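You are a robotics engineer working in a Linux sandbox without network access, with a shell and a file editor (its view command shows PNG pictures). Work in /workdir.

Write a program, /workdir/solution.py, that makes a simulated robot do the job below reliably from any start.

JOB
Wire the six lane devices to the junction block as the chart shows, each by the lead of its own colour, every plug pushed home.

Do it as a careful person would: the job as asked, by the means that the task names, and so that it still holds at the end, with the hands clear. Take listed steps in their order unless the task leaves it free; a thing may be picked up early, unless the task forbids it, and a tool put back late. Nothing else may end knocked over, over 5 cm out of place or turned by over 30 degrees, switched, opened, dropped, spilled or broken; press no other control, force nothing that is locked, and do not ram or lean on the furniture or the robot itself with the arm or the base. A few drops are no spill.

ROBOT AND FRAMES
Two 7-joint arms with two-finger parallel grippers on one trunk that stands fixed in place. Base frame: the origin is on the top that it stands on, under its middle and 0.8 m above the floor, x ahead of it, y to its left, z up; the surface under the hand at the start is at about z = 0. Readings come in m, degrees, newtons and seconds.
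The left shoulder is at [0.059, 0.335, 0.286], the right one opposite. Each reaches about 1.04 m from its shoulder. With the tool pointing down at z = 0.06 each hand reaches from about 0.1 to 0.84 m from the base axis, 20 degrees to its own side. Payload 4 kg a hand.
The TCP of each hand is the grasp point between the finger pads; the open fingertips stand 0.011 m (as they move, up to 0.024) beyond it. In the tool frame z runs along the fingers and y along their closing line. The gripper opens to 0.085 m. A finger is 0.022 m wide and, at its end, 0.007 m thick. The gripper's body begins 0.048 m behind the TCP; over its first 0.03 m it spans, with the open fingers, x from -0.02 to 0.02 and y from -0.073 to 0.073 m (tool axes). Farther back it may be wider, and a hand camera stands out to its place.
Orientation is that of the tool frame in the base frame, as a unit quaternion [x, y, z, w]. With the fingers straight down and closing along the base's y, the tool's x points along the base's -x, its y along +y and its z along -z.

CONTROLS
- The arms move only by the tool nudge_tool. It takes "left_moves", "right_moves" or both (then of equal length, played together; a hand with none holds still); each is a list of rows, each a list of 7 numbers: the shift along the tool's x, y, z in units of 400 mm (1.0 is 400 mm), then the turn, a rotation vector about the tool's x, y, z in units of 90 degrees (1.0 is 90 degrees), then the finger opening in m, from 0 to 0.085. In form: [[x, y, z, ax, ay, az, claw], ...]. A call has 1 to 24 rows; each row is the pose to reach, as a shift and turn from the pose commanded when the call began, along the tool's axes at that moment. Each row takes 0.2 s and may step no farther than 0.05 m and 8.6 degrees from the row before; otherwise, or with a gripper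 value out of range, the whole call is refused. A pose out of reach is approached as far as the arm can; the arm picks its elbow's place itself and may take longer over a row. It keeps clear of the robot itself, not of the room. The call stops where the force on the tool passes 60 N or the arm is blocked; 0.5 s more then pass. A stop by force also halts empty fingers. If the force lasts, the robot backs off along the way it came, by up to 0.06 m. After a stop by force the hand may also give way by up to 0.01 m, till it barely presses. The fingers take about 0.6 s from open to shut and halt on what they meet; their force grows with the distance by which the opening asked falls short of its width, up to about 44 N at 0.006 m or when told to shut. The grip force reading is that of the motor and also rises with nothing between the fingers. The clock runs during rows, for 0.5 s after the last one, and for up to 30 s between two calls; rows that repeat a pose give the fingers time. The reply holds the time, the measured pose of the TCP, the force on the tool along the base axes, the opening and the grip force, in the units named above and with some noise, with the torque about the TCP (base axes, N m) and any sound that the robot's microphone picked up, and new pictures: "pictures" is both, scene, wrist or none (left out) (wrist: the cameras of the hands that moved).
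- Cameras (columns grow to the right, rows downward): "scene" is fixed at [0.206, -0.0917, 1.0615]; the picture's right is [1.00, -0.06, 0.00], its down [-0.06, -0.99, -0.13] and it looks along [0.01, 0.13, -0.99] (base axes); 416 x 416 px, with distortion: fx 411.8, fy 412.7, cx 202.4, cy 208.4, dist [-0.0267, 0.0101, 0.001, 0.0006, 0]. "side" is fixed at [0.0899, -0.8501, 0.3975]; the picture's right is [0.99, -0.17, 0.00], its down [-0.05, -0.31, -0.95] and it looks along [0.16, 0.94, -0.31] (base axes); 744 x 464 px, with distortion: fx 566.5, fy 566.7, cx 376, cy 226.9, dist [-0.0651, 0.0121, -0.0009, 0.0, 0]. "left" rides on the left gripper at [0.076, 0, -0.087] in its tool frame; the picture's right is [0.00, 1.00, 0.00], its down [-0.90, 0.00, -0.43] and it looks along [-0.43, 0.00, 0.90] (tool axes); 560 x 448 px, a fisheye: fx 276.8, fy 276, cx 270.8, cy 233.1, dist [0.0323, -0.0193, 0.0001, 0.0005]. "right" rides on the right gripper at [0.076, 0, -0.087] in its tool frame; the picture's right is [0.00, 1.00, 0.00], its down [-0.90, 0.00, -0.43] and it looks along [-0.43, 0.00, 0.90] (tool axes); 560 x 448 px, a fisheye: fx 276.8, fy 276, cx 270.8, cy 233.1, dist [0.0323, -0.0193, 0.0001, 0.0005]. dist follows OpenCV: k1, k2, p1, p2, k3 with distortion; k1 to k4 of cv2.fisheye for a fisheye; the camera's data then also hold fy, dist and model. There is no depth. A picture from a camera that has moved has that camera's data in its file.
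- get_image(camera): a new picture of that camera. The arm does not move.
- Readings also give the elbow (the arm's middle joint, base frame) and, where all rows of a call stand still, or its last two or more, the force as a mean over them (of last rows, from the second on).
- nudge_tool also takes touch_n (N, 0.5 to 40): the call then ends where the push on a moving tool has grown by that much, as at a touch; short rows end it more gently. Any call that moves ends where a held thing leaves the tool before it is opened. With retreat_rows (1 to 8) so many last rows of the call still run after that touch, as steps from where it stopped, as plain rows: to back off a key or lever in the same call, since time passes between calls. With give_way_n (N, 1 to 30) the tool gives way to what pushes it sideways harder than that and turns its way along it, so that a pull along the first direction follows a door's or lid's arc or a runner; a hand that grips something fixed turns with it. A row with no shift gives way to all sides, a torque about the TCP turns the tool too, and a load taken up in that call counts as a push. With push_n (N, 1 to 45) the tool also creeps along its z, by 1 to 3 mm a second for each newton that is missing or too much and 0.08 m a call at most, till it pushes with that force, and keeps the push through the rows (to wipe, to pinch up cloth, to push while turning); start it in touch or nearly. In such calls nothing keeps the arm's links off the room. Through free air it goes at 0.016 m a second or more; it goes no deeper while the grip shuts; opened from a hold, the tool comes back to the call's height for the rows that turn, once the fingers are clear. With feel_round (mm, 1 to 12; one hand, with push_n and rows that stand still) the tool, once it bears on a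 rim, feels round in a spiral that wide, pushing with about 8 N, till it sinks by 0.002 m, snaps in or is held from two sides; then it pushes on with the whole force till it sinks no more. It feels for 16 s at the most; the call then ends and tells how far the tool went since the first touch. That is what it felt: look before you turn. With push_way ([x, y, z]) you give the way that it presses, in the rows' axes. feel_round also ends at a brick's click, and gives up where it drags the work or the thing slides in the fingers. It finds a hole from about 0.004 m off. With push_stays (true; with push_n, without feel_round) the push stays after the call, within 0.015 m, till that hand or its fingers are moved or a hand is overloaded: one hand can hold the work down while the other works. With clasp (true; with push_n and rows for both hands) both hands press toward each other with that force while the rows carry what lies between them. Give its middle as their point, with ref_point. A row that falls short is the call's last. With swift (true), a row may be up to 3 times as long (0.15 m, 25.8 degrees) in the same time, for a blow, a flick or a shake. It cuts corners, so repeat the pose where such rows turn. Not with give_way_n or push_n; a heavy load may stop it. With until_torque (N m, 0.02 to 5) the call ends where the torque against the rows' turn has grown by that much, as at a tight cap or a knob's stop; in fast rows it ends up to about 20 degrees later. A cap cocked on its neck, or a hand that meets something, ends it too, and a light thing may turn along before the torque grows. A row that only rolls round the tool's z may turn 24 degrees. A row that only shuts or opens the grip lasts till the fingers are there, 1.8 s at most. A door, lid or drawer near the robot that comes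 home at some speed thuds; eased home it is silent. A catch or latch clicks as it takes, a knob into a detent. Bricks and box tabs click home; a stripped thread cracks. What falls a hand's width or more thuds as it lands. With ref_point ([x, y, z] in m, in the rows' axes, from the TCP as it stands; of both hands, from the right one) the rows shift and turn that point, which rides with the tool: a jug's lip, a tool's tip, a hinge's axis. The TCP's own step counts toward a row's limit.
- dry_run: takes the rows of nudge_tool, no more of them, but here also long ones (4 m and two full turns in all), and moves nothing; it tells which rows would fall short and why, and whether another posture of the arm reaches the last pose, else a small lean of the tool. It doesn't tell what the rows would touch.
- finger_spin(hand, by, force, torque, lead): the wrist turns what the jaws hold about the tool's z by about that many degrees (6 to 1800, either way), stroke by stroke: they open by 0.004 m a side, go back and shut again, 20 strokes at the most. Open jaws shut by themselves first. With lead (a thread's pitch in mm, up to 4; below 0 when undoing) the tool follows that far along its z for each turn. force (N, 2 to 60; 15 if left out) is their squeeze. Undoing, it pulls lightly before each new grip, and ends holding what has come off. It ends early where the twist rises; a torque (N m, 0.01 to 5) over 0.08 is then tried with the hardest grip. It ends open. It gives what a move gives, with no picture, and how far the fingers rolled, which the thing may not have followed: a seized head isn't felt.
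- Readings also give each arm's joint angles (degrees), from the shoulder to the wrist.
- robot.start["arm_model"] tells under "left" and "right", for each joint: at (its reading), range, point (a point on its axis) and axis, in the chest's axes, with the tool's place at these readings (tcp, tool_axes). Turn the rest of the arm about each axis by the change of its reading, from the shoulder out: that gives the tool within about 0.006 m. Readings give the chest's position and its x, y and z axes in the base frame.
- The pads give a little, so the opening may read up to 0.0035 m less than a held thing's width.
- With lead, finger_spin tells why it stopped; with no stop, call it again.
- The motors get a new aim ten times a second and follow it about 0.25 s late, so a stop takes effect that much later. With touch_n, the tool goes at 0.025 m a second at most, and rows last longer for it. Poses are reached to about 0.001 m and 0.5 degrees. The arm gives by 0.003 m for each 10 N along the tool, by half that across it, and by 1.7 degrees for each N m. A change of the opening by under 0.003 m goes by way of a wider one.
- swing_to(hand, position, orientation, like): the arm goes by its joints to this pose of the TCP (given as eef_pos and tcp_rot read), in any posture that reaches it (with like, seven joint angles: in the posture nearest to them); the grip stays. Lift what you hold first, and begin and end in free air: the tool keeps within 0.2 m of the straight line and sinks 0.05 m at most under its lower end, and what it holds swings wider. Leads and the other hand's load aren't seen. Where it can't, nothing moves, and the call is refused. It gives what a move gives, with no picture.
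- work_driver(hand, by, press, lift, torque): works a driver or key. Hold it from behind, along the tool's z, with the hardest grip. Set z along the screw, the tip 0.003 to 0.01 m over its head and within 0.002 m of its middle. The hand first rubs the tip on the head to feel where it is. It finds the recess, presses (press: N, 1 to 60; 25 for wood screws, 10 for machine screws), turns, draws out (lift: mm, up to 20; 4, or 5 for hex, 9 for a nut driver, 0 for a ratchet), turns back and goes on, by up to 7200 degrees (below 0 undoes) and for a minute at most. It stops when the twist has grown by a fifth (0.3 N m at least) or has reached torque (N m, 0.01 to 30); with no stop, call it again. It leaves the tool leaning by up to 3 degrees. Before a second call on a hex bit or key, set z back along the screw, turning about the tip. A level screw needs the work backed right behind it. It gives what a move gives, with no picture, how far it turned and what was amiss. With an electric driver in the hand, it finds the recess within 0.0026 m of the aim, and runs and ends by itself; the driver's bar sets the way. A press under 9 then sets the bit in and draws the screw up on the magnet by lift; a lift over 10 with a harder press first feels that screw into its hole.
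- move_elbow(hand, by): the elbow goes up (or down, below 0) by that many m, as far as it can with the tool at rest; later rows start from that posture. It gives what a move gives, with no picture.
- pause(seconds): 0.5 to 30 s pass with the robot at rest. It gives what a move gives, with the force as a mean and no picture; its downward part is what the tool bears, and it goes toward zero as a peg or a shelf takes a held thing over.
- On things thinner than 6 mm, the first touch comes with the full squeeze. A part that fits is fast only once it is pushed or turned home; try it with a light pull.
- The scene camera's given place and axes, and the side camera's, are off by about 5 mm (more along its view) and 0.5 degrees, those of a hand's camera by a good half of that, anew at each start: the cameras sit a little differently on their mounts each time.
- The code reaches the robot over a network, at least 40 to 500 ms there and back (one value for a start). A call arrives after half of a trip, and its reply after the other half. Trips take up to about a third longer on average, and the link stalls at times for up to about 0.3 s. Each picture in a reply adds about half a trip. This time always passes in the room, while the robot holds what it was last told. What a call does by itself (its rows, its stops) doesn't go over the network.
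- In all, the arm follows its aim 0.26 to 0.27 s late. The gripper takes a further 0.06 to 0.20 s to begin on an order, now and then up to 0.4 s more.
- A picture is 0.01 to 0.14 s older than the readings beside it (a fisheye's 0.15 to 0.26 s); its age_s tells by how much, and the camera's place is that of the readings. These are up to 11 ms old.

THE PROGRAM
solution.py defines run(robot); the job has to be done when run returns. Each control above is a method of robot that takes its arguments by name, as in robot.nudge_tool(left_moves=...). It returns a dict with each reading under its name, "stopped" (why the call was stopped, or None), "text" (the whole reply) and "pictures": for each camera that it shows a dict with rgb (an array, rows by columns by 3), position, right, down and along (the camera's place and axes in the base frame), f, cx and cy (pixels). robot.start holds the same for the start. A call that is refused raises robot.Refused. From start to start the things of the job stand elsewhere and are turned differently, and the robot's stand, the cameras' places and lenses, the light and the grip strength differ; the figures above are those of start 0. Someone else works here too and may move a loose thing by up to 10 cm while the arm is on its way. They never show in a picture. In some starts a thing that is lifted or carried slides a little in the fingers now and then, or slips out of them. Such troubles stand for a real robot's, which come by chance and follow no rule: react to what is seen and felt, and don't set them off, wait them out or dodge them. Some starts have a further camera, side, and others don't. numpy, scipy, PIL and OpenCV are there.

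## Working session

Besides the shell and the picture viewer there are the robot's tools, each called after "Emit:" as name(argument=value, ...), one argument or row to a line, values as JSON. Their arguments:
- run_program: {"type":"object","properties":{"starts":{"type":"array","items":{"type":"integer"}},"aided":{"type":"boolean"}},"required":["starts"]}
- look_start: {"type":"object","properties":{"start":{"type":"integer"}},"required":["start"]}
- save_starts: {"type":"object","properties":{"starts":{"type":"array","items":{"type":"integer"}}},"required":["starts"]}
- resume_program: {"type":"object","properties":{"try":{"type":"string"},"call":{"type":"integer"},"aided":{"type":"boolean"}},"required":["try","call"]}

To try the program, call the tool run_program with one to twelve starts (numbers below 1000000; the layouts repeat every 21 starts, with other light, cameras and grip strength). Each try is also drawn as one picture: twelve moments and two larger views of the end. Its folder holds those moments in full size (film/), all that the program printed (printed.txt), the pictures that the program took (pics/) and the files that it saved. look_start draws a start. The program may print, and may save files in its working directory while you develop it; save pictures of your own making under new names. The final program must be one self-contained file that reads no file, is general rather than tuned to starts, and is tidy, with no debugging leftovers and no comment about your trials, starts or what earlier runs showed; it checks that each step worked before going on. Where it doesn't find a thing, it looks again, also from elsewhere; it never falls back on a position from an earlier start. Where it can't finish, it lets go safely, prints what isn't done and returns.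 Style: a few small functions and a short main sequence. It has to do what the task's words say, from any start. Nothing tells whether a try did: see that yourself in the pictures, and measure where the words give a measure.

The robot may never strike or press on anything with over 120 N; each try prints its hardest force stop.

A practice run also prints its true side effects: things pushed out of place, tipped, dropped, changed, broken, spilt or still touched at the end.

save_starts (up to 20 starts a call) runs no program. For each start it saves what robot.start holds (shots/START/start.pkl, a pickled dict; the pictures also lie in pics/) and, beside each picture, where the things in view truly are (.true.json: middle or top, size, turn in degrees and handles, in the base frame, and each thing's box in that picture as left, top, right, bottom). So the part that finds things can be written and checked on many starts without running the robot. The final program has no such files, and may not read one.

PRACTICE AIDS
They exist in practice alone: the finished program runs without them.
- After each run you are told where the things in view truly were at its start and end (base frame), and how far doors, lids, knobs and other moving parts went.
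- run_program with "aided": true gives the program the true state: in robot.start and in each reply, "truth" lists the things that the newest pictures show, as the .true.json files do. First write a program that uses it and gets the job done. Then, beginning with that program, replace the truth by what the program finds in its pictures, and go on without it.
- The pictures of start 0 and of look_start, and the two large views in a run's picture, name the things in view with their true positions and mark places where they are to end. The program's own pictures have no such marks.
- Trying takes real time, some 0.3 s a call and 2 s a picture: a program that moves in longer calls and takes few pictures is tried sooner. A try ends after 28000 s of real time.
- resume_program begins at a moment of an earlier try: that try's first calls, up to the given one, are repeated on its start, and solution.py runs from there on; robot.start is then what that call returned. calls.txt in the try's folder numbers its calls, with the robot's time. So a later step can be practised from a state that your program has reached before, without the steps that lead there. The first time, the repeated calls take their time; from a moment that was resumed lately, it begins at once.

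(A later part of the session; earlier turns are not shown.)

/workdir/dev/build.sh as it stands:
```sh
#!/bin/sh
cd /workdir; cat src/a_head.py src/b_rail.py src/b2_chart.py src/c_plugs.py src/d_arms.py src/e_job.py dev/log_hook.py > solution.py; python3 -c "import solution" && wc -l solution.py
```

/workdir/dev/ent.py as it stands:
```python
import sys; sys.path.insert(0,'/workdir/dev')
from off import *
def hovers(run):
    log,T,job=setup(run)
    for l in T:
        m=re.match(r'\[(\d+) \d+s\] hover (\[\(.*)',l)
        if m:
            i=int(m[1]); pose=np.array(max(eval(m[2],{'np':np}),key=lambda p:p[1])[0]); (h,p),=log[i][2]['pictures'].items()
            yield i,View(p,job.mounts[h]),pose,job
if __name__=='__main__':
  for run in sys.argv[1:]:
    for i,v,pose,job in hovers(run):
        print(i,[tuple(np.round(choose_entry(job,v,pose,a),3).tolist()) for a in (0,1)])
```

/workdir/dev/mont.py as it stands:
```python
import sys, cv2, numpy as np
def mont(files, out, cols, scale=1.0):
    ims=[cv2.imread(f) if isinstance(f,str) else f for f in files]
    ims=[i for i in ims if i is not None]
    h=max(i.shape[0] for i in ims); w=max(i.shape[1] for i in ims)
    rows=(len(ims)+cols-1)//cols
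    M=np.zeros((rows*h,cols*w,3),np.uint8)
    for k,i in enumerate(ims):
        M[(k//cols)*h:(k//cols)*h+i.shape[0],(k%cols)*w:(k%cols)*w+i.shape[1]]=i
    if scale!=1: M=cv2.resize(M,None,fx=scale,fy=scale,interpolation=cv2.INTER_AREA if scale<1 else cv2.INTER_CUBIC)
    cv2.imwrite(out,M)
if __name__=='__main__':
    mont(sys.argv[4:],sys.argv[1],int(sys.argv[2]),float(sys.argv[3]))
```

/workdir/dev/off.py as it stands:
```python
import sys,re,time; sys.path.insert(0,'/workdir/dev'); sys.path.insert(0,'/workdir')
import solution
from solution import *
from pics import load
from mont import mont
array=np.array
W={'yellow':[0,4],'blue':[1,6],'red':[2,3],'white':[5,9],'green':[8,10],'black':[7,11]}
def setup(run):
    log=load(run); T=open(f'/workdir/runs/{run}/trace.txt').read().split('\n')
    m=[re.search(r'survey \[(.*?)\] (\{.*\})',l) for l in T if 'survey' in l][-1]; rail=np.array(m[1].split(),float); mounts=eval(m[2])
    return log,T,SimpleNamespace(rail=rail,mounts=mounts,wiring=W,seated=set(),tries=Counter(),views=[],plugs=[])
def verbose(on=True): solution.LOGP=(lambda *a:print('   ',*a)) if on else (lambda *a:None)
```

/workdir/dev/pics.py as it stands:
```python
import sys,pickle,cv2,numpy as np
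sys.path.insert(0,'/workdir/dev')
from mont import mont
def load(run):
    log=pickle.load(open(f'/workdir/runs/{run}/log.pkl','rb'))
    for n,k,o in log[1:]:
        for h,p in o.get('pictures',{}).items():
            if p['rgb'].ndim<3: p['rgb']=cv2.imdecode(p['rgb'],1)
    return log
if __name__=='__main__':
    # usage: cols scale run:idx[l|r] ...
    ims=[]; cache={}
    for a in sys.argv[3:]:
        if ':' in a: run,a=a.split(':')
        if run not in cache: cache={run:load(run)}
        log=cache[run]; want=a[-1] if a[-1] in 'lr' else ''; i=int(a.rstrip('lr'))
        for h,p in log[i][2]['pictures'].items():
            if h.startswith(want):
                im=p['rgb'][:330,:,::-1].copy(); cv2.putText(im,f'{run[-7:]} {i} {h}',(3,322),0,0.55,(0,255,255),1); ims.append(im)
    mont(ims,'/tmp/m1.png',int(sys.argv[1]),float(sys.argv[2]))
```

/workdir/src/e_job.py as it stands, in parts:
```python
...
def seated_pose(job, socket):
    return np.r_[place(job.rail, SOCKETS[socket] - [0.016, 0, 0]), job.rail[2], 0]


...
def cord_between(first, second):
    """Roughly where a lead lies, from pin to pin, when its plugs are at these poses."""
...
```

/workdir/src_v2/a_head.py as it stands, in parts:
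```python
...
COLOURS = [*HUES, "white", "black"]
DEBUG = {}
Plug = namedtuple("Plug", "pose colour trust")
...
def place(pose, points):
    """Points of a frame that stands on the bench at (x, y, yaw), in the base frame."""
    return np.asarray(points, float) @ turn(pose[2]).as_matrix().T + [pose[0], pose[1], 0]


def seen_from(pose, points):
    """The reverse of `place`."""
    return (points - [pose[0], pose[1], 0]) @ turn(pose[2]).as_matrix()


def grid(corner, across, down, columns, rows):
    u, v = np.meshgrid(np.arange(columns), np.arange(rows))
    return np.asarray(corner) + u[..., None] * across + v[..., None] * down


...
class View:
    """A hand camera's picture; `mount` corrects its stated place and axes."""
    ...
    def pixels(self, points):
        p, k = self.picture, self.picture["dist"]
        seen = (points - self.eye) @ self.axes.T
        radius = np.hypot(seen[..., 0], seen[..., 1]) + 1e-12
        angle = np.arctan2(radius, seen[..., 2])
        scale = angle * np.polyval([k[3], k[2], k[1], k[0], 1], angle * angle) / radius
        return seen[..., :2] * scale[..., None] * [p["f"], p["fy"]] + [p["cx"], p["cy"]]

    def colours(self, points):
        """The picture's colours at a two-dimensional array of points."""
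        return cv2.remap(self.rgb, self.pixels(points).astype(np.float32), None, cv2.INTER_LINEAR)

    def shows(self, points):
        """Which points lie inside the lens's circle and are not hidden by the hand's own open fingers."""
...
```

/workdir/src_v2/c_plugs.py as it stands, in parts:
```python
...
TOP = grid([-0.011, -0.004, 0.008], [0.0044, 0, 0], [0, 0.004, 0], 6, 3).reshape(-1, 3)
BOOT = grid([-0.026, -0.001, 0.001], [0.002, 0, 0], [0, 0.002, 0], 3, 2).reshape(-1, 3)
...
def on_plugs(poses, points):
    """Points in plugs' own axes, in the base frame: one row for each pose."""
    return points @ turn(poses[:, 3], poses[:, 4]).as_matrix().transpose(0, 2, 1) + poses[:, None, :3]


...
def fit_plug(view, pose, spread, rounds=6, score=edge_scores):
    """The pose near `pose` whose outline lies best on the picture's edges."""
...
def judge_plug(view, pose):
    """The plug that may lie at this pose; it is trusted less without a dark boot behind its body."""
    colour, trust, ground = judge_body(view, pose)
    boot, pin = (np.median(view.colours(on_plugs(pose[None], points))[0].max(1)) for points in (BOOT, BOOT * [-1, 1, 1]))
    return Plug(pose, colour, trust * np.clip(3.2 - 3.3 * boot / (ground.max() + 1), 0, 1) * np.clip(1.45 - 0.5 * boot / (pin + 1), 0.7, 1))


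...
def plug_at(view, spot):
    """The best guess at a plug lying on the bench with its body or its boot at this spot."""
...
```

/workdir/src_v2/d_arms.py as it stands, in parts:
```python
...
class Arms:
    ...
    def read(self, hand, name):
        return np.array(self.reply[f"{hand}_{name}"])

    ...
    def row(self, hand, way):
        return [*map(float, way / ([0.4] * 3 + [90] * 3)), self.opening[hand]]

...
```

Emit:
resume_program(
  try="runs/011_start45",
  call=65,
)

```text
start 45: the program ran to its end; ended at 317 s after 85 calls; force stops 0; side effects: white lead a is still touched; picture: runs/012_start45/film.png
truly, at the start (base frame, m): yellow lead middle [0.166, 0.122, 0.003]; yellow plug middle [0.281, 0.179, 0.008], turned -82.0 degrees; yellow plug middle [0.292, 0.099, 0.008], turned -82.0 degrees; blue lead middle [0.207, 0.362, 0.003]; blue plug middle [0.335, 0.35, 0.008], turned -113.0 degrees; blue plug middle [0.303, 0.277, 0.008], turned -113.0 degrees; red lead middle [0.198, 0.009, 0.003]; red plug middle [0.315, 0.062, 0.008], turned -84.0 degrees; red plug middle [0.324, -0.018, 0.008], turned -84.0 degrees; white lead middle [0.22, -0.259, 0.004]; white plug middle [0.332, -0.184, 0.008], turned -75.0 degrees; white plug middle [0.342, -0.266, 0.009], turned -70.0 degrees; green lead middle [0.199, -0.093, 0.003]; green plug middle [0.324, -0.061, 0.008], turned -94.0 degrees; green plug middle [0.318, -0.141, 0.008], turned -94.0 degrees; black lead middle [0.221, -0.286, 0.005]
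truly, at the end (base frame, m): yellow lead middle [0.224, 0.063, 0.01]; yellow plug middle [0.283, 0.179, 0.008], turned -69.0 degrees; yellow plug middle [0.382, 0.011, 0.031], turned -91.0 degrees; blue lead middle [0.207, 0.362, 0.003]; blue plug middle [0.335, 0.35, 0.008], turned -113.0 degrees; blue plug middle [0.303, 0.277, 0.008], turned -113.0 degrees; red lead middle [0.265, 0.068, 0.016]; red plug middle [0.382, 0.13, 0.031], turned -90.0 degrees; red plug middle [0.382, 0.045, 0.031], turned -91.0 degrees; white lead middle [0.257, -0.116, 0.011]; white plug middle [0.382, -0.023, 0.031], turned -90.0 degrees; white plug middle [0.345, -0.258, 0.008], turned -130.0 degrees; green lead middle [0.199, -0.093, 0.003]; green plug middle [0.324, -0.061, 0.008], turned -94.0 degrees; green plug middle [0.318, -0.141, 0.008], turned -94.0 degrees; black lead middle [0.224, -0.283, 0.003]
 0.3864 -0.023   0.0529] [-20.   -2.1   4.3] 0.0157 None [-17.2, -1.72, 4.14] None 203.9
plain [ 0.387  -0.0232  0.0523] [-19.5  -2.4   3.4] 0.0157 None [-19.74, -2.23, 4.47] None 206.7
 pull [ 0.3869 -0.0231  0.0522] [-15.9  -2.2   2.1] 0.0157 None None None 208.7
 pull [ 0.3869 -0.0231  0.0522] [-13.2  -0.3   0.9] 0.0157 None None None 210.1
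 pull [ 0.3868 -0.0231  0.0521] [-12.1  -1.1   0.3] 0.0157 None None None 211.4
 pull [ 0.3868 -0.0232  0.0521] [-7.1  0.4 -0.9] 0.0157 None None None 212.8
 pull [ 0.3867 -0.0231  0.052 ] [-3.7 -1.5  0. ] 0.0157 None None None 214.2
 pull [ 0.3866 -0.0232  0.052 ] [-2.1  1.5  0.2] 0.0157 None None None 215.6
out 0 0 [ 0.3657 -0.0227  0.0532] [ 0.9  0.1 -0.1] 0.0157 None None None 219.6
  touch [ 0.3812 -0.0231  0.0523] [-7.8  0.3  1.7] 0.0157 None None None 221.3
  plain [ 0.3871 -0.0229  0.0523] [-18.9  -2.1   5.2] 0.0157 snap [-15.23, -1.78, 4.27] None 223.6
out 0.001 0 [ 0.3655 -0.0216  0.0536] [0.  0.1 0.2] 0.0157 None None None 235.7
  touch [ 0.3812 -0.0227  0.0526] [-5.9 -2.9  0.9] 0.0157 None None None 237.6
  plain [ 0.3877 -0.0226  0.0526] [-20.4  -5.6   4.5] 0.0157 snap [-15.55, -4.24, 3.16] None 239.9
out 0.002 0 [ 0.3658 -0.021   0.0529] [ 0.3  0.6 -0.1] 0.0157 None None None 252.0
  touch [ 0.3815 -0.0227  0.0527] [-6.8 -2.6  0.9] 0.0157 None None None 253.7
  plain [ 0.3879 -0.0226  0.0525] [-20.2  -5.6   3.9] 0.0157 snap [-15.65, -4.31, 3.41] None 256.1
out 0 0.0015 [ 0.3667 -0.0245  0.0542] [-1.1  0.3  0. ] 0.0157 None None None 266.8
  touch [ 0.382  -0.0231  0.0533] [-6.1  3.6 -1.4] 0.0157 None None None 268.6
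  plain [ 0.3877 -0.023   0.053 ] [-20.9   1.    3.2] 0.0157 snap [-15.63, 1.02, 1.85] None 270.9
out 0 -0.0015 [ 0.3663 -0.0222  0.0515] [-0.4 -0.8 -0.1] 0.0157 None None None 282.9
  touch [ 0.3819 -0.023   0.0526] [-6.8 -2.7  5.2] 0.0157 None None None 284.7
  plain [ 0.3884 -0.0227  0.0517] [-19.6  -4.5   7.4] 0.0157 snap [-15.17, -3.89, 6.62] None 287.0
out 0.003 0 [ 0.3661 -0.0203  0.0531] [ 0.3 -1.2 -0.1] 0.0157 None None None 297.9
  touch [ 0.3816 -0.0225  0.0518] [-4.8 -3.5  1.2] 0.0157 None None None 299.7
  plain [ 0.3887 -0.0225  0.052 ] [-19.7  -6.    5.3] 0.0157 snap [-14.75, -4.86, 3.72] None 302.0
out 0 0.003 [ 0.3668 -0.0233  0.0562] [0.7 0.7 0.2] 0.0157 None None None 312.7
  touch [ 0.3796 -0.0227  0.0554] [-11.6  -0.9   2.1] 0.0157 None None None 314.4
  plain [ 0.3884 -0.023   0.0529] [-20.8  -1.1  -1.4] 0.0157 snap [-15.63, -0.36, -1.56] None 316.9
real time 150 cpu 2
```

```bash
cd /workdir && head -12 runs/012_start45/printed.txt | cut -c1-250; ls runs/012_start45/pics | tail; python3 - <<'E'
import sys; sys.path.insert(0,'/workdir/dev')
from pics import *
log=load('012_start45')
ims=[p['rgb'][60:448,110:430,::-1].copy() for n,k,o in log[1:] for h,p in o['pictures'].items()]
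mont(ims,'/tmp/m1.png',5,1.0)
E
```

```text
feel [ 0.3853 -0.0236  0.0523] [0.  0.8 0.6] 0.0159 snap [-7.52, 0.35, -0.66] stopped in row 5 (right hand): it sank and bears again, or is held from two sides; the commanded pose is now the measured one 195.5
open [ 0.3853 -0.0236  0.0523] [-0.1 -0.1 -0.3] 0.024 None [0.15, -0.22, -0.09] None 197.6
centre [ 0.3854 -0.0231  0.0532] [-0.5  0.  -0.1] 0.024 None None None 199.7
shut [ 0.3853 -0.023   0.0533] [ 0.1  0.5 -0.5] 0.0166 None [-0.44, -0.08, 0.24] None 201.2
plain [ 0.3864 -0.023   0.0529] [-20.   -2.1   4.3] 0.0157 None [-17.2, -1.72, 4.14] None 203.9
plain [ 0.387  -0.0232  0.0523] [-19.5  -2.4   3.4] 0.0157 None [-19.74, -2.23, 4.47] None 206.7
 pull [ 0.3869 -0.0231  0.0522] [-15.9  -2.2   2.1] 0.0157 None None None 208.7
 pull [ 0.3869 -0.0231  0.0522] [-13.2  -0.3   0.9] 0.0157 None None None 210.1
 pull [ 0.3868 -0.0231  0.0521] [-12.1  -1.1   0.3] 0.0157 None None None 211.4
 pull [ 0.3868 -0.0232  0.0521] [-7.1  0.4 -0.9] 0.0157 None None None 212.8
 pull [ 0.3867 -0.0231  0.052 ] [-3.7 -1.5  0. ] 0.0157 None None None 214.2
 pull [ 0.3866 -0.0232  0.052 ] [-2.1  1.5  0.2] 0.0157 None None None 215.6
087_right.json
087_right.png
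088_right.json
088_right.png
091_right.json
091_right.png
093_right.json
093_right.png
099_right.json
099_right.png
```

View /tmp/m1.png

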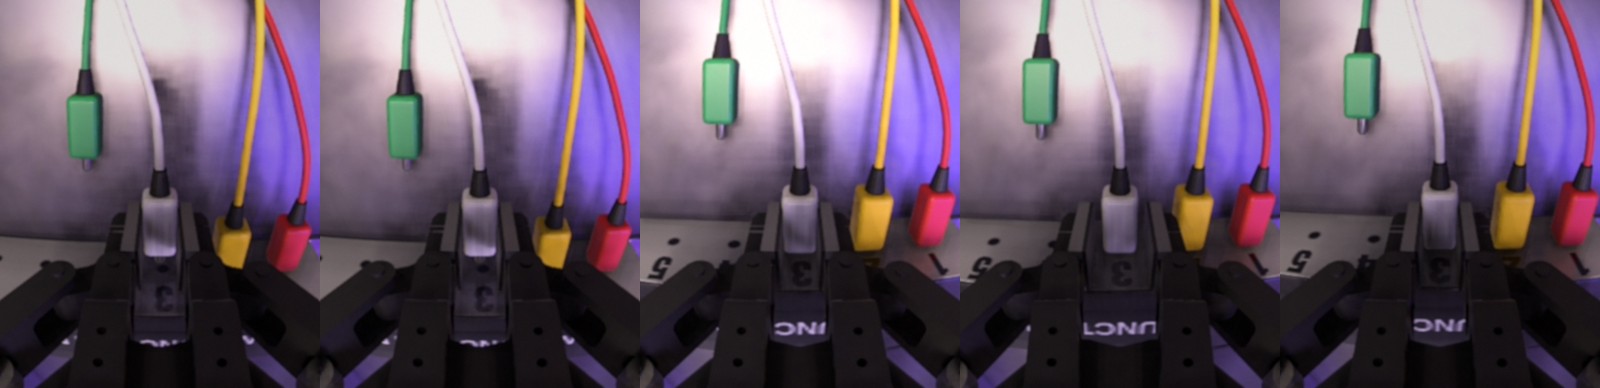

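```bash
cd /workdir && cat > dev/stats.py <<'E'
import sys,re,glob,collections
import numpy as np
def attempts(run):
    T=open(f'/workdir/runs/{run}/trace.txt').read().split('\n'); out=[]
    for l in T:
        if '>>>' in l: out.append([l])
        elif out: out[-1].append(l)
    return out
if __name__=='__main__':
  C=collections.Counter()
  for d in sorted(sum([glob.glob(f'/workdir/runs/{p}*') for p in sys.argv[1:]],[])):
    run=d.split('/')[-1]
    for a in attempts(run):
        s='\n'.join(a); e=re.search(r'\[(\d+) \d+s\] entry \[(.*?)\] (\S+) (.*)',s)
        res='+'.join(k for k in ['hover []','STOP','REACH','TUG','lay down','pop','MISS'] if k in s) or 'ok'
        if e:
            al,ac=map(float,e[2].split()); kind='shut' if float(e[3])==0 else 'straight' if abs(al)<0.006 else 'rear' if al<0 else 'front'
        else: kind='none'
        C[kind,res]+=1
        if kind not in('straight',) or res!='ok': print(run[-7:],e and e[1],a[0].split('>>>')[1],kind,e and e[2],e and e[4],'=>',res)
  for k in sorted(C): print(k,C[k])
E
python3 dev/stats.py 010 011
```

```text
start42 44  yellow 4 front 0.021 0.    met 0.0 straight 65.0 top 0.0 => ok
start42 78  white 9 straight 0. 0. met 0.0 straight 0.0 top 0.0 => lay down+MISS
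start42 135  green 10 shut 0.043 0.    met 0.0 straight 60.0 top 0.0 => ok
start42 154  green 8 rear -0.02  0.   met 6.0 straight 49.0 top 0.0 => ok
start42 201  yellow 0 shut 0.043 0.001 met 0.0 straight 52.0 top 0.0 => ok
start46 58  white 5 straight 0. 0. met 4.0 straight 4.0 top 0.0 => STOP+MISS
start46 66  white 5 straight 0. 0. met 7.0 straight 7.0 top 0.0 => STOP+MISS
start46 74  yellow 4 shut 0.043 0.    met 0.0 straight 123.0 top 0.0 => ok
start46 109  yellow 0 shut 0.043 0.028 met 0.0 straight 69.0 top 0.0 => MISS
start46 121  white 5 rear -0.025  0.    met 0.0 straight 6.0 top 0.0 => ok
start43 58  white 5 rear -0.035  0.    met 0.0 straight 71.0 top 0.0 => ok
start43 106  green 8 rear -0.007  0.    met 0.0 straight 0.0 top 0.0 => ok
start43 170  blue 1 rear -0.021  0.    met 0.0 straight 0.0 top 0.0 => ok
start43 186  yellow 0 shut 0.043 0.02  met 0.0 straight 53.0 top 51.0 => ok
start44 29  red 2 front 0.01 0.   met 0.0 straight 4.0 top 0.0 => ok
start44 46  red 3 front 0.016 0.    met 0.0 straight 44.0 top 0.0 => ok
start44 63  white 9 straight 0. 0. met 0.0 straight 0.0 top 0.0 => lay down+MISS
start44 90  green 8 rear -0.031  0.    met 0.0 straight 0.0 top 0.0 => STOP+TUG+MISS
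start44 102  yellow 0 front 0.023 0.    met 0.0 straight 0.0 top 0.0 => ok
start44 None  green 8 none None None => hover []+MISS
start44 142  black 11 rear -0.007  0.    met 0.0 straight 0.0 top 0.0 => ok
start44 161  white 9 front 0.026 0.    met 0.0 straight 0.0 top 0.0 => ok
start44 178  blue 1 straight 0. 0. met 0.0 straight 0.0 top 0.0 => lay down+MISS
start44 207  blue 1 shut 0.043 0.014 met 0.0 straight 113.0 top 0.0 => REACH+MISS
start44 216  green 8 straight 0.004 0.    met 107.0 straight 113.0 top 82.0 => TUG+pop+MISS
start44 None  yellow 4 none None None => hover []+MISS
start45 105  green 8 front 0.011 0.    met 0.0 straight 4.0 top 0.0 => ok
start45 182  yellow 0 shut 0.043 0.022 met 0.0 straight 111.0 top 0.0 => ok
start47 58  yellow 0 shut  0.043 -0.007 met 0.0 straight 129.0 top 0.0 => ok
start47 None  white 5 none None None => hover []+MISS
start47 98  white 5 front 0.026 0.    met 0.0 straight 66.0 top 9.0 => lay down+MISS
start47 None  white 9 none None None => hover []+MISS
start47 115  white 9 rear -0.046  0.    met 0.0 straight 130.0 top 3.0 => REACH+MISS
start47 177  red 2 straight 0. 0. met 7.0 straight 7.0 top 7.0 => REACH+lay down+MISS
start47 189  red 2 rear -0.025  0.    met 0.0 straight 0.0 top 0.0 => ok
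start47 221  white 9 rear -0.043  0.    met 0.0 straight 130.0 top 0.0 => REACH+MISS
start47 231  white 5 front 0.02 0.   met 0.0 straight 37.0 top 0.0 => ok
start47 247  white 9 shut  0.043 -0.025 met 0.0 straight 118.0 top 3.0 => MISS
start47 260  white 9 rear -0.023  0.    met 0.0 straight 182.0 top 55.0 => REACH+lay down+MISS
start48 13  yellow 4 rear -0.021  0.    met 0.0 straight 7.0 top 7.0 => ok
start48 29  yellow 0 rear -0.014  0.    met 0.0 straight 15.0 top 0.0 => ok
start48 154  black 11 rear -0.008  0.    met 0.0 straight 0.0 top 0.0 => ok
start49 44  red 2 rear -0.047  0.    met 0.0 straight 135.0 top 0.0 => ok
start49 184  yellow 0 front 0.019 0.    met 0.0 straight 79.0 top 0.0 => lay down+MISS
start49 198  yellow 0 shut 0.043 0.002 met 0.0 straight 52.0 top 0.0 => ok
start50 None  white 9 none None None => MISS
start50 None  white 9 none None None => MISS
start50 111  blue 1 straight 0. 0. met 0.0 straight 0.0 top 0.0 => STOP+lay down+MISS
start50 124  blue 1 rear -0.025  0.    met 0.0 straight 0.0 top 0.0 => ok
start50 190  black 11 rear -0.036  0.    met 0.0 straight 0.0 top 0.0 => ok
start50 207  white 9 straight 0.004 0.    met 0.0 straight 14.0 top 0.0 => lay down+MISS
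start50 220  white 9 front 0.026 0.    met 0.0 straight 0.0 top 0.0 => ok
start51 43  green 10 front 0.006 0.    met 0.0 straight 7.0 top 0.0 => ok
start51 183  yellow 0 front 0.013 0.    met 0.0 straight 2.0 top 0.0 => ok
start52 None  green 8 none None None => hover []+MISS
start52 None  green 8 none None None => hover []+MISS
start52 196  yellow 0 rear -0.026  0.    met 1.0 straight 84.0 top 0.0 => pop
start52 234  blue 1 rear -0.008  0.    met 0.0 straight 0.0 top 0.0 => ok
start52 None  green 8 none None None => hover []+MISS
start52 None  green 8 none None None => hover []+MISS
start52 None  green 8 none None None => hover []+MISS
start52 None  green 8 none None None => hover []+MISS
start52 None  green 8 none None None => hover []+MISS
start53 44  green 8 rear -0.011  0.    met 0.0 straight 0.0 top 0.0 => ok
start53 92  red 3 front 0.035 0.    met 0.0 straight 89.0 top 0.0 => ok
('front', 'lay down+MISS') 2
('front', 'ok') 11
('none', 'MISS') 2
('none', 'hover []+MISS') 11
('rear', 'REACH+MISS') 2
('rear', 'REACH+lay down+MISS') 1
('rear', 'STOP+TUG+MISS') 1
('rear', 'ok') 15
('rear', 'pop') 1
('shut', 'MISS') 2
('shut', 'REACH+MISS') 1
('shut', 'ok') 7
('straight', 'REACH+lay down+MISS') 1
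('straight', 'STOP+MISS') 2
('straight', 'STOP+lay down+MISS') 1
('straight', 'TUG+pop+MISS') 1
('straight', 'lay down+MISS') 4
('straight', 'ok') 107
```

```bash
cd /workdir && python3 - <<'E'
import sys; sys.path.insert(0,'dev')
from stats import *
def show(run,idx):
    for a in attempts(run):
        if any(f'[{i} ' in l for l in a for i in idx):
            print(run); print('\n'.join(re.sub(r'stopped in row.*','',l)[:210] for l in a if 'costs' not in l))
show('011_start49',[184]); show('011_start50',[111]); show('011_start47',[177,94])
for a in attempts('011_start50'):
    if not any('entry' in l for l in a): print('\n'.join(l[:200] for l in a if 'costs' not in l))
E
python3 - <<'E'
import sys; sys.path.insert(0,'/workdir/dev')
from pics import *
log=load('011_start47')
for i in [150,153,160,166,168,176,177,183,186]:
    o=log[i][2]; print(i,log[i][0],o.get('left_joint angles'),o.get('left_eef_pos'),o.get('left_tcp_rot'))
E
```

```text
011_start49
[180 484s] >>> yellow 0
[181 484s] grip Grip(hand='left', lean=12, flip=0)
[184 500s] hover [([0.2606, 0.149, 0.008, 168.0916, 0.0], np.float64(0.77)), ([0.2607, 0.1492, 0.008, 167.8127, 0.0], np.float64(0.77))]
[184 500s] entry [0.019 0.   ] 0.024 met 0.0 straight 79.0 top 0.0
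[188 510s] pick [-0.0001 -0.0005 -0.0004] 0.016
[188 510s] lay down [0.3407 0.2352 0.0312]
[194 525s] MISS
[195 528s] plugs yel(340,248,43)80
011_start50
[108 349s] >>> blue 1
[109 349s] grip Grip(hand='left', lean=12, flip=0)
[111 363s] hover [([0.2093, 0.1835, 0.008, 77.9793, 0.0], np.float64(0.72)), ([0.2093, 0.1837, 0.008, 77.7527, 0.0], np.float64(0.72))]
[111 363s] entry [0. 0.] 0.024 met 0.0 straight 0.0 top 0.0
[115 372s] pick [-0.0004 -0.0009  0.0012] 0.016
[115 372s] lay down [0.2889 0.166  0.0312]
[118 381s] STOP 
[120 385s] MISS
[121 388s] plugs bla(336,-398,18)77 blu(311,156,51)76 whi(200,-238,-69)76 gre(312,-169,15)75 yel(303,51,-8)74 bla(360,-475,18)73
011_start47
[91 225s] >>> white 5
[92 225s] grip Grip(hand='right', lean=0, flip=0)
[94 238s] hover []
[94 238s] MISS
[95 243s] plugs red(387,7,-53)79 yel(340,87,-29)78 whi(284,-263,-43)77 red(409,86,-63)76 blu(325,181,15)72 blu(304,258,14)70 whi(256,-282,-15)65
011_start47
[166 415s] >>> red 2
[167 415s] grip Grip(hand='left', lean=0, flip=0)
[169 425s] hover [([0.4245, 0.0844, 0.008, 169.9117, 0.0], np.float64(0.64)), ([0.4243, 0.0846, 0.008, -9.9172, 0.0], np.float64(0.58)), ([0.4245, 0.0844, 0.008, 169.5421, 0.0], np.float64(0.64))]
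[170 425s] DRY left hand would fall short: row 1, 2, 3 (row 1: joint 6, 7 at its end (1 is at the shoulder); short by 0.015 m and 92.0 degrees; another posture of the arm reaches the last pose)
[171 425s] DRY left hand would fall short: row 1, 2, 3 (row 1: joint 6, 7 at its end (1 is at the shoulder); short by 0.025 m and 89.0 degrees; another posture of the arm reaches the last pose)
[172 425s] DRY left hand would fall short: row 1, 2, 3 (row 1: joint 6, 7 at its end (1 is at the shoulder); short by 0.02 m and 97.0 degrees; another posture of the arm reaches the last pose)
[173 425s] DRY left hand would fall short: row 1, 2, 3 (row 1: joint 6, 7 at its end (1 is at the shoulder); short by 0.023 m and 90.0 degrees; another posture of the arm reaches the last pose)
[174 425s] DRY left hand would fall short: row 1, 2, 3 (row 1: joint 6, 7 at its end (1 is at the shoulder); short by 0.034 m and 98.0 degrees; another posture of the arm reaches the last pose)
[175 425s] grip Grip(hand='left', lean=0, flip=180)
[177 429s] hover [([0.4247, 0.0842, 0.008, 171.3583, 0.0], np.float64(0.64)), ([0.4239, 0.0844, 0.008, -189.5413, 0.0], np.float64(0.64)), ([0.4246, 0.0844, 0.008, 171.3148, 0.0], np.float64(0.64))]
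[177 429s] entry [0. 0.] 0.024 met 7.0 straight 7.0 top 7.0
[180 435s] pick [ 0.0002  0.0001 -0.0006] 0.0159
[180 435s] lay down [0.3673 0.0557 0.03  ]
[183 442s] REACH ['left hand out of reach, approached as far as the arm can: row 2 (row 2: joint 6, 7 at its end (1 is at the shoulder); short by 0.002 m and 5.0 degrees)']
[185 444s] MISS
[186 449s] plugs red(398,51,-74)80 whi(345,-161,-14)78 blu(314,210,85)67 whi(256,-287,-33)66
[90 271s] >>> white 9
[90 271s] grip None
[90 271s] MISS
[91 283s] plugs blu(236,114,19)84 gre(312,-170,15)80 yel(303,51,-6)79 whi(197,-231,-59)76 blu(204,187,22)74 bla(336,-399,17)73 bla(350,-480,-146)37
[92 295s] plugs blu(236,114,20)85 bla(336,-399,17)83 blu(204,187,24)82 gre(312,-170,15)80 yel(303,51,-6)79 whi(197,-231,-59)76 bla(359,-475,18)71
[92 295s] >>> white 9
[92 295s] grip None
[92 295s] MISS
[93 308s] plugs blu(236,114,18)84 gre(312,-170,15)80 yel(303,51,-4)78 whi(198,-230,-66)76 blu(205,187,22)74 bla(336,-398,16)73 bla(360,-474,19)72
150 nudge_tool [7.2, 28.0, -38.9, 98.0, 15.2, 64.0, 129.6] [0.3893, 0.0892, 0.2003] [0.0, 0.999, -0.001, -0.044]
153 get_image None None None
160 nudge_tool [30.0, 47.6, -27.3, 91.4, 27.4, 47.8, 111.8] [0.4125, -0.0389, 0.053] [0.002, 1.0, 0.001, 0.002]
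166 nudge_tool [7.2, 27.9, -38.8, 98.1, 15.2, 64.0, 129.4] [0.3893, 0.09, 0.2004] [-0.002, 0.999, 0.0, -0.043]
168 nudge_tool [9.7, 46.7, -36.0, 92.0, 20.6, 63.3, 141.2] [0.4104, 0.0858, 0.0886] [0.107, 0.986, 0.011, -0.131]
176 nudge_tool [9.4, 46.6, -35.7, 92.1, 19.9, 62.9, 140.0] [0.4111, 0.0863, 0.0887] [0.089, 0.987, 0.009, -0.131]
177 get_image None None None
183 nudge_tool [1.7, 97.4, -116.8, 107.7, 89.2, 117.4, 175.1] [0.3934, 0.0687, 0.0798] [0.782, 0.623, -0.002, 0.002]
186 nudge_tool [-8.8, 63.5, -98.4, 97.1, 57.4, 94.5, 88.3] [0.389, 0.0891, 0.2003] [0.0, 0.999, 0.003, -0.045]
```

```bash
cd /workdir && sh dev/build.sh && cat > dev/states.py <<'E'
import sys; sys.path.insert(0,'/workdir/dev')
from off import *
from stats import attempts
FULL={c[:3]:c for c in COLOURS}
def states(run):
    """yield (call idx, job, views, plugs, (colour,socket) chosen) for each overview"""
    log,T,job=setup(run); seated=set(); cur=None; idxs=[]
    for l in T:
        m=re.match(r'\[(\d+) \d+s\] (.*)',l)
        if not m: continue
        i,b=int(m[1]),m[2]
        if b.startswith('plugs'):
            idxs.append(i)
            plugs=[Plug(np.array([float(x)/1000,float(y)/1000,0.008,float(a),0]),FULL[c],float(t)/100) for c,x,y,a,t in re.findall(r'(\w+)\((-?\d+),(-?\d+),(-?\d+)\)(\d+)',b)]
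        elif b.startswith('>>>'):
            cur=int(b.split()[2]); job.seated=set(seated)
            yield idxs[0],job,[View(p,job.mounts[h]) for k in idxs for h,p in log[k][2]['pictures'].items()],plugs,(b.split()[1],cur)
            idxs=[]; seated.add(cur)
        elif b.startswith('MISS'): seated.discard(cur)
        elif b.startswith('FELT'): (seated.add if 'True' in b else seated.discard)(int(b.split()[1]))
G=grid([0.0,0.45,0.006],[0,-0.002,0],[-0.002,0,0],450,170)
def topdown(job,views):
    pts=place(job.rail,G); best=np.full(G.shape[:2],9.); im=np.zeros(G.shape,np.float32)
    for v in views[:2]:
        d=np.where(v.shows(pts),np.linalg.norm(pts-v.eye,axis=-1),9); k=d<best; im[k]=v.colours(pts)[k]; best[k]=d[k]
    return im.astype(np.uint8)[:,:,::-1].copy()
def px(job,p):
    q=seen_from(job.rail,np.c_[p[:,:2],np.zeros(len(p))]); return np.c_[(0.45-q[:,1])/0.002,-q[:,0]/0.002].round().astype(np.int32)
if __name__=='__main__':
  ims=[]
  for run in sys.argv[2:]:
    for n,(i,job,views,plugs,ch) in enumerate(states(run)):
        if n%int(sys.argv[1])!=1%int(sys.argv[1]): continue
        im=topdown(job,views)
        for c in COLOURS:
            s=[seated_pose(job,k) for k in W[c] if k in job.seated]; lo=[p.pose for p in plugs if p.colour==c]
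            if s and len(s+lo)==2:
                for q in px(job,cord_between(*(s+lo)))[::3]: cv2.circle(im,tuple(map(int,q)),1,(255,0,255) if lo else (255,255,0),-1)
        cv2.putText(im,f'{run[-2:]} {i} {ch}',(2,165),0,0.45,(0,255,255),1); ims.append(im)
  mont(ims,'/tmp/m1.png',4,0.9)
E
python3 dev/states.py 2 011_start52 011_start45 011_start48 011_start53
```

```text
840 solution.py
```

View /tmp/m1.png

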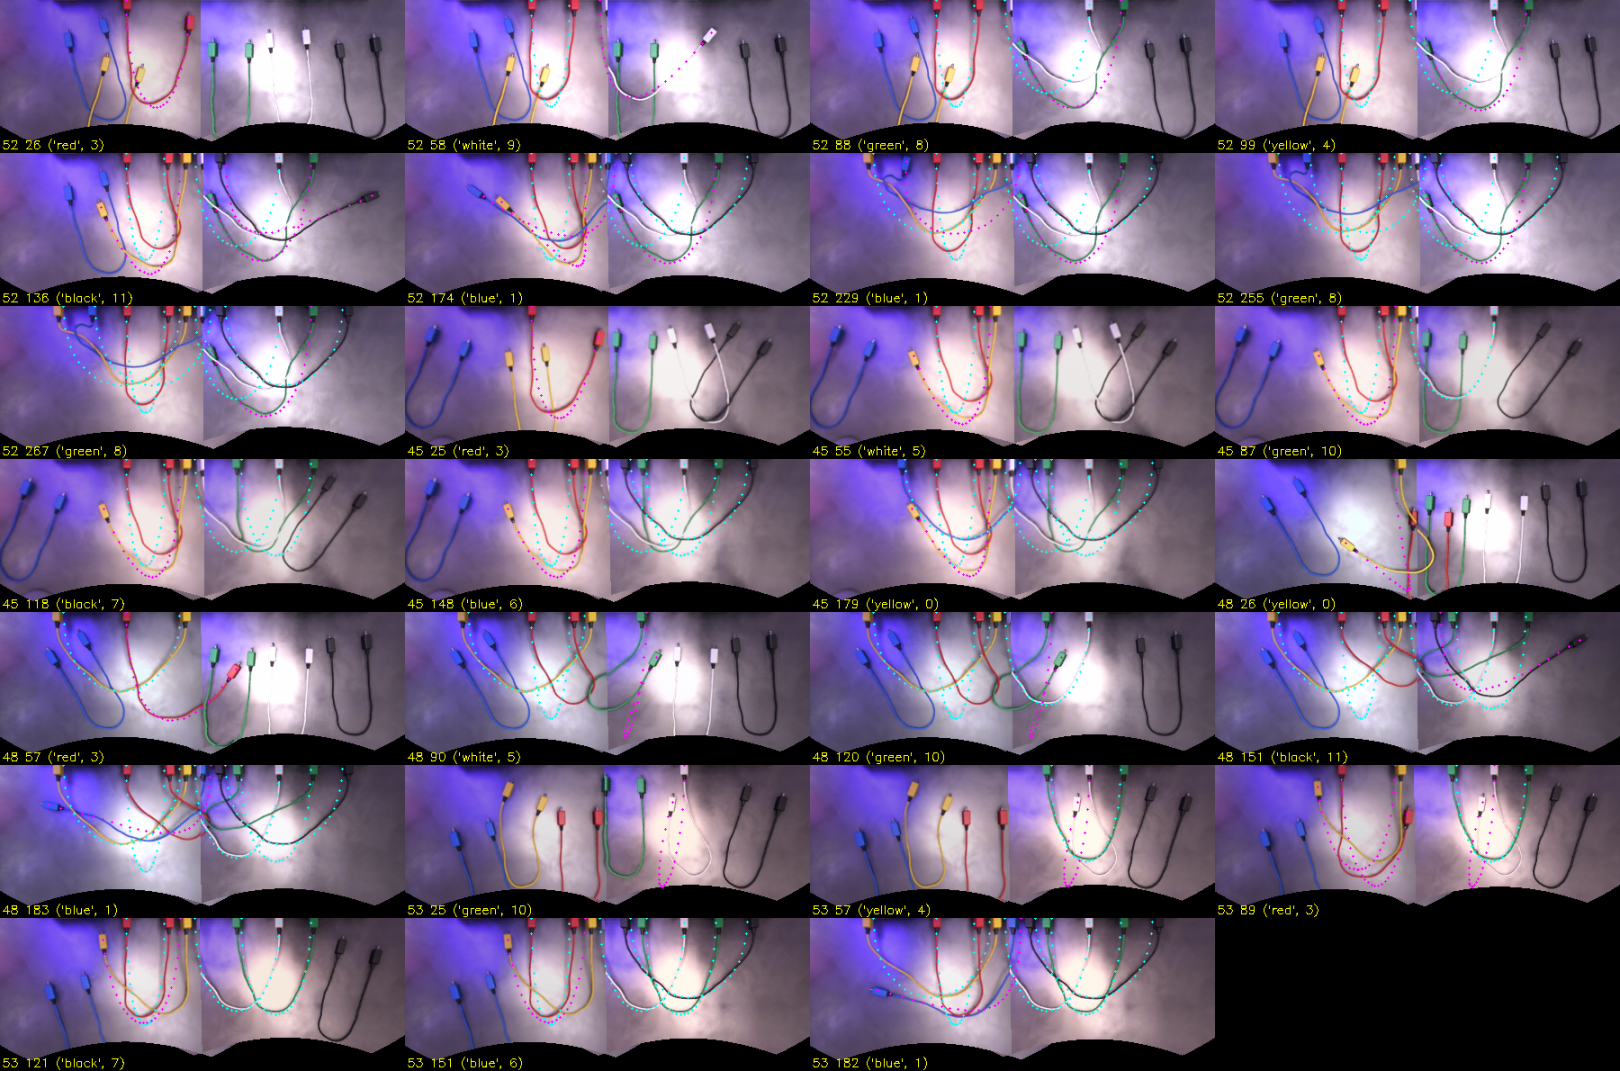

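```bash
cd /workdir && cat > /tmp/fc.py <<'E'
import sys; sys.path.insert(0,'/workdir/dev')
from off import *
from ent import hovers
PROBES = np.array([[-0.006, 0, 0], [-0.006, -0.004, 0], [-0.006, 0.004, 0]])
def follow_cord(view, pose, steps):
    """Poses 6 mm apart along the cord behind a plug's boot, and how clearly the cord shows at each."""
    own = np.sqrt(np.median(view.colours(on_plugs(pose[None], TOP))[0], 0))
    paths = np.r_[on_plugs(pose[None], np.array([[-0.028, 0, -0.003]]))[0, 0], pose[3], 0, 0][None, None]
    scores = np.zeros(1)
    for _ in range(steps):
        bends = np.tile(np.arange(-20, 21, 5), len(paths))
        paths, scores = np.repeat(paths, 9, 0), np.repeat(scores, 9)
        ends = paths[:, -1] + np.outer(bends, [0, 0, 0, 1, 0, 0])
        probes = on_plugs(ends, PROBES)
        unlike = np.linalg.norm(np.sqrt(view.colours(probes)) - own, axis=-1)
        ends[:, :3], ends[:, 5] = probes[:, 0], np.tanh((unlike[:, 1:].min(1) - unlike[:, 0]) / 2)
        scores += ends[:, 5] - (bends / 25) ** 2
        keep = np.argsort(-scores)[:100]
        paths, scores = np.concatenate([paths, ends[:, None]], 1)[keep], scores[keep]
    return paths[0, 1:, :5], paths[0, 1:, 5]
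if __name__=='__main__':
  ims=[]; Z=grid([-0.15,-0.06,0.005],[0,0.001,0],[0.001,0,0],121,200)
  for run in sys.argv[1:]:
    for i,v,pose,job in hovers(run):
        t=time.time(); P,c=follow_cord(v,pose,18); t=time.time()-t
        _,cb=follow_cord(v,pose+[0,0,0,180,0],6)
        im=v.colours(on_plugs(pose[None],Z.reshape(-1,3)).reshape(Z.shape)).astype(np.uint8)[:,:,::-1].copy()
        q=seen_from(pose[[0,1,3]],P[:,:3])
        for a,k in zip(q,c): cv2.circle(im,(int(round((a[1]+0.06)*1000)),int(round((a[0]+0.15)*1000))),1,(255,0,255) if k>0.3 else (0,0,0),-1)
        cv2.putText(im,f'{run[-2:]}:{i}',(2,12),0,0.4,(0,0,255),1); cv2.putText(im,f'{c[:6].mean():.2f} {cb.mean():.2f}',(2,195),0,0.45,(0,255,255),1)
        ims.append(im)
  print(t); mont(ims,'/tmp/m1.png',14,1.0)
E
python3 /tmp/fc.py 011_start44 011_start47 011_start52 011_start49 011_start45
```

```text
0.08568334579467773
```

View /tmp/m1.png

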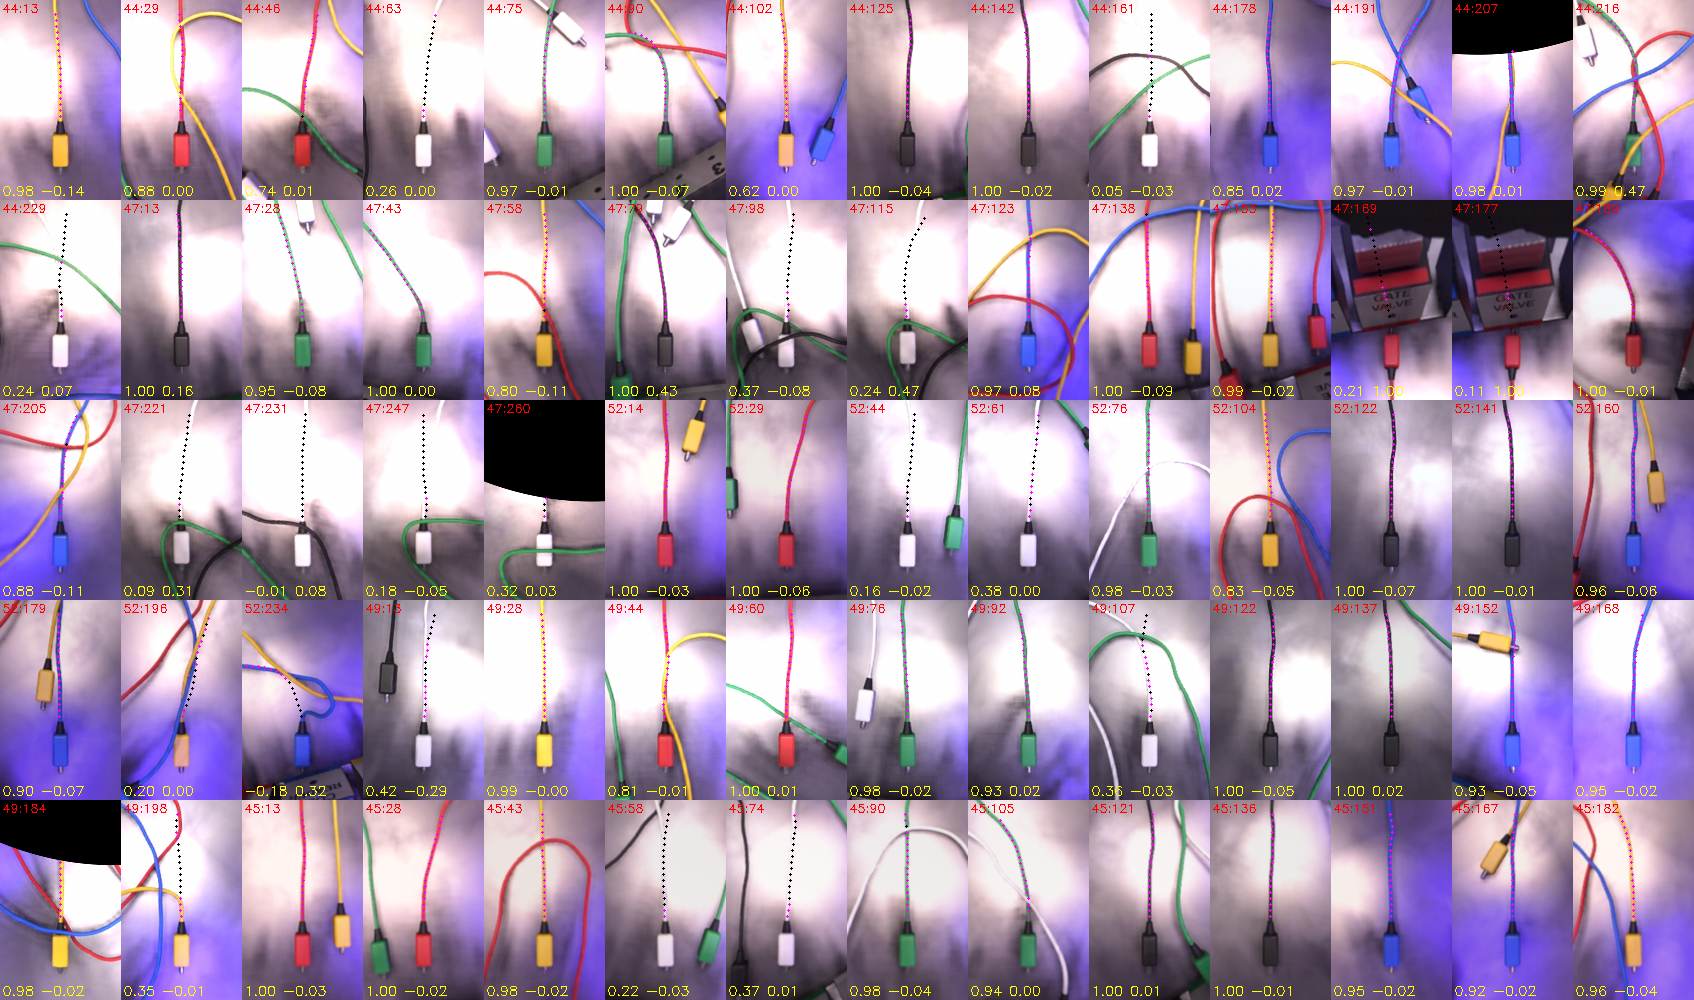

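```bash
cd /workdir && cat > /tmp/oc.py <<'E'
import sys; sys.path.insert(0,'/workdir/dev'); sys.path.insert(0,'/tmp')
from off import *
from fc import follow_cord
ims=[]
for run,i,p0 in [('011_start52',92,(.393,-.112,18)),('011_start52',254,(.393,-.112,18)),('011_start52',89,(.393,-.112,18)),('011_start52',275,(.393,-.112,18)),('011_start44',120,(.337,.012,23)),('011_start44',216,(.337,.012,23)),('011_start44',273,(.363,-.020,-20)),('011_start44',270,(.363,-.020,-20)),('011_start44',269,(.363,-.020,-20)),('011_start47',111,(.257,-.287,-33)),('011_start47',91,(.284,-.263,-43)),('011_start47',91,(.256,-.282,-15)),('011_start47',227,(.257,-.288,-34)),('011_start47',228,(.257,-.288,-34))]:
    log,T,job=setup(run)
    for h,p in log[i][2]['pictures'].items():
        v=View(p,job.mounts[h]); pose=np.array([p0[0],p0[1],0.008,p0[2],0])
        if not v.shows(pose[:3]): continue
        pose=fit_plug(v,pose,[0.002,0.002,0,5,0]); pl=judge_plug(v,pose); e,c,a,u,_,body,gr=DEBUG['judge']
        q=plug_at(v,pose[:3])
        boot,pin=(np.median(v.colours(on_plugs(pose[None], points))[0].max(1)) for points in (BOOT, BOOT * [-1, 1, 1]))
        print(run[-2:],i,h[0],pose[[0,1,3]],pl.colour,f'trust {pl.trust:.2f} edge {e:.2f} cost {c:.2f} apart {a:.1f} uneven {u:.2f} boot {boot/gr.max():.2f} cord {follow_cord(v,pose,6)[1].mean():.2f} | at',q.colour,round(q.trust,2),q.pose[[0,1,3]])
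        u0,v0=v.pixels(pose[:3]).astype(int); im=cv2.copyMakeBorder(p['rgb'],50,50,50,50,0)[v0:v0+100,u0:u0+100,::-1]
        im=cv2.resize(im,None,fx=2,fy=2); cv2.putText(im,f'{run[-2:]}:{i}{h[0]}',(2,12),0,0.45,(0,255,255),1); ims.append(im)
mont(ims,'/tmp/m1.png',8,1)
E
python3 /tmp/oc.py
```

```text
52 92 r [ 0.3941 -0.1122 16.1448] green trust 0.00 edge 0.75 cost 0.17 apart 3.0 uneven 0.79 boot 0.41 cord 0.96 | at green 0.0 [ 0.3943 -0.1121 16.1147]
52 254 r [ 0.3952 -0.1118 17.8413] green trust 0.06 edge 0.73 cost 0.01 apart 3.2 uneven 0.66 boot 0.45 cord 0.95 | at green 0.08 [ 0.3951 -0.112  17.6242]
52 89 r [ 0.3945 -0.1126 15.4703] green trust 0.46 edge 0.79 cost 0.19 apart 4.0 uneven 0.41 boot 0.40 cord 0.60 | at green 0.45 [ 0.3945 -0.1126 15.7195]
52 89 l [ 0.3923 -0.1116 14.7462] green trust 0.00 edge 0.74 cost 0.37 apart 2.8 uneven 0.80 boot 0.43 cord -0.17 | at white 0.0 [ 0.3924 -0.1117 14.404 ]
52 275 r [ 0.3944 -0.1121 18.0424] green trust 0.42 edge 0.79 cost 0.24 apart 3.8 uneven 0.43 boot 0.33 cord 0.74 | at green 0.42 [ 0.3945 -0.1121 18.0328]
44 120 r [ 0.3369  0.0127 24.0674] green trust 0.28 edge 0.75 cost 0.09 apart 3.9 uneven 0.51 boot 0.39 cord 1.00 | at green 0.27 [ 0.337   0.0129 24.4119]
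44 216 r [ 0.3367  0.0128 22.6769] green trust 0.32 edge 0.74 cost 0.19 apart 4.3 uneven 0.48 boot 0.32 cord 0.99 | at green 0.32 [ 0.3367  0.0128 22.6554]
44 273 l [  0.3621  -0.0203 -20.1347] yellow trust 0.06 edge 0.72 cost 0.02 apart 5.1 uneven 0.65 boot 0.40 cord 0.98 | at yellow 0.1 [  0.3619  -0.0202 -20.4915]
44 270 r [  0.3642  -0.0234 -25.1699] yellow trust 0.62 edge 0.77 cost 0.01 apart 5.7 uneven 0.29 boot 0.31 cord 0.60 | at yellow 0.63 [  0.3641  -0.0239 -26.335 ]
44 270 l [  0.361   -0.0187 -22.209 ] yellow trust 0.51 edge 0.71 cost 0.01 apart 5.4 uneven 0.34 boot 0.57 cord 0.46 | at yellow 0.52 [  0.3609  -0.0187 -22.1947]
44 269 r [  0.3641  -0.0214 -24.3268] yellow trust 0.00 edge 0.75 cost 0.05 apart 4.6 uneven 0.49 boot 1.05 cord 0.90 | at yellow 0.02 [  0.3647  -0.0196 162.3543]
44 269 l [  0.3626  -0.0206 -21.3328] yellow trust 0.18 edge 0.71 cost 0.00 apart 4.7 uneven 0.57 boot 0.69 cord 0.75 | at yellow 0.23 [  0.3564  -0.0188 135.9771]
47 111 r [  0.2538  -0.2875 -38.2754] white trust 0.40 edge 0.46 cost 0.00 apart 2.5 uneven 0.01 boot 0.71 cord 0.14 | at white 0.07 [  0.2506  -0.2931 -30.4654]
47 91 r [  0.2873  -0.2608 -26.4543] white trust 0.45 edge 0.45 cost 0.00 apart 2.0 uneven 0.01 boot 0.39 cord 0.11 | at white 0.45 [  0.2873  -0.2607 -26.6517]
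47 91 l [  0.2845  -0.2633 -40.9552] white trust 0.76 edge 0.76 cost 0.00 apart 11.2 uneven 0.13 boot 0.43 cord 0.26 | at white 0.77 [  0.2845  -0.2634 -40.798 ]
47 91 r [  0.2558  -0.282  -14.6554] white trust 0.63 edge 0.63 cost 0.00 apart 3.9 uneven 0.00 boot 0.37 cord 0.62 | at white 0.63 [  0.2557  -0.2819 -14.5523]
47 91 l [  0.2523  -0.2844 -16.6274] white trust 0.00 edge 0.77 cost 0.00 apart 12.4 uneven 0.12 boot 1.69 cord 0.90 | at white 0.36 [  0.2494  -0.2862 147.7314]
47 227 r [  0.2564  -0.2878 -33.974 ] white trust 0.67 edge 0.67 cost 0.00 apart 2.2 uneven 0.01 boot 0.33 cord 0.20 | at white 0.67 [  0.2565  -0.2878 -34.084 ]
47 228 r [  0.2549  -0.2877 -37.4733] white trust 0.67 edge 0.67 cost 0.00 apart 3.6 uneven 0.00 boot 0.34 cord 0.99 | at white 0.09 [  0.2539  -0.2902 -56.7357]
```

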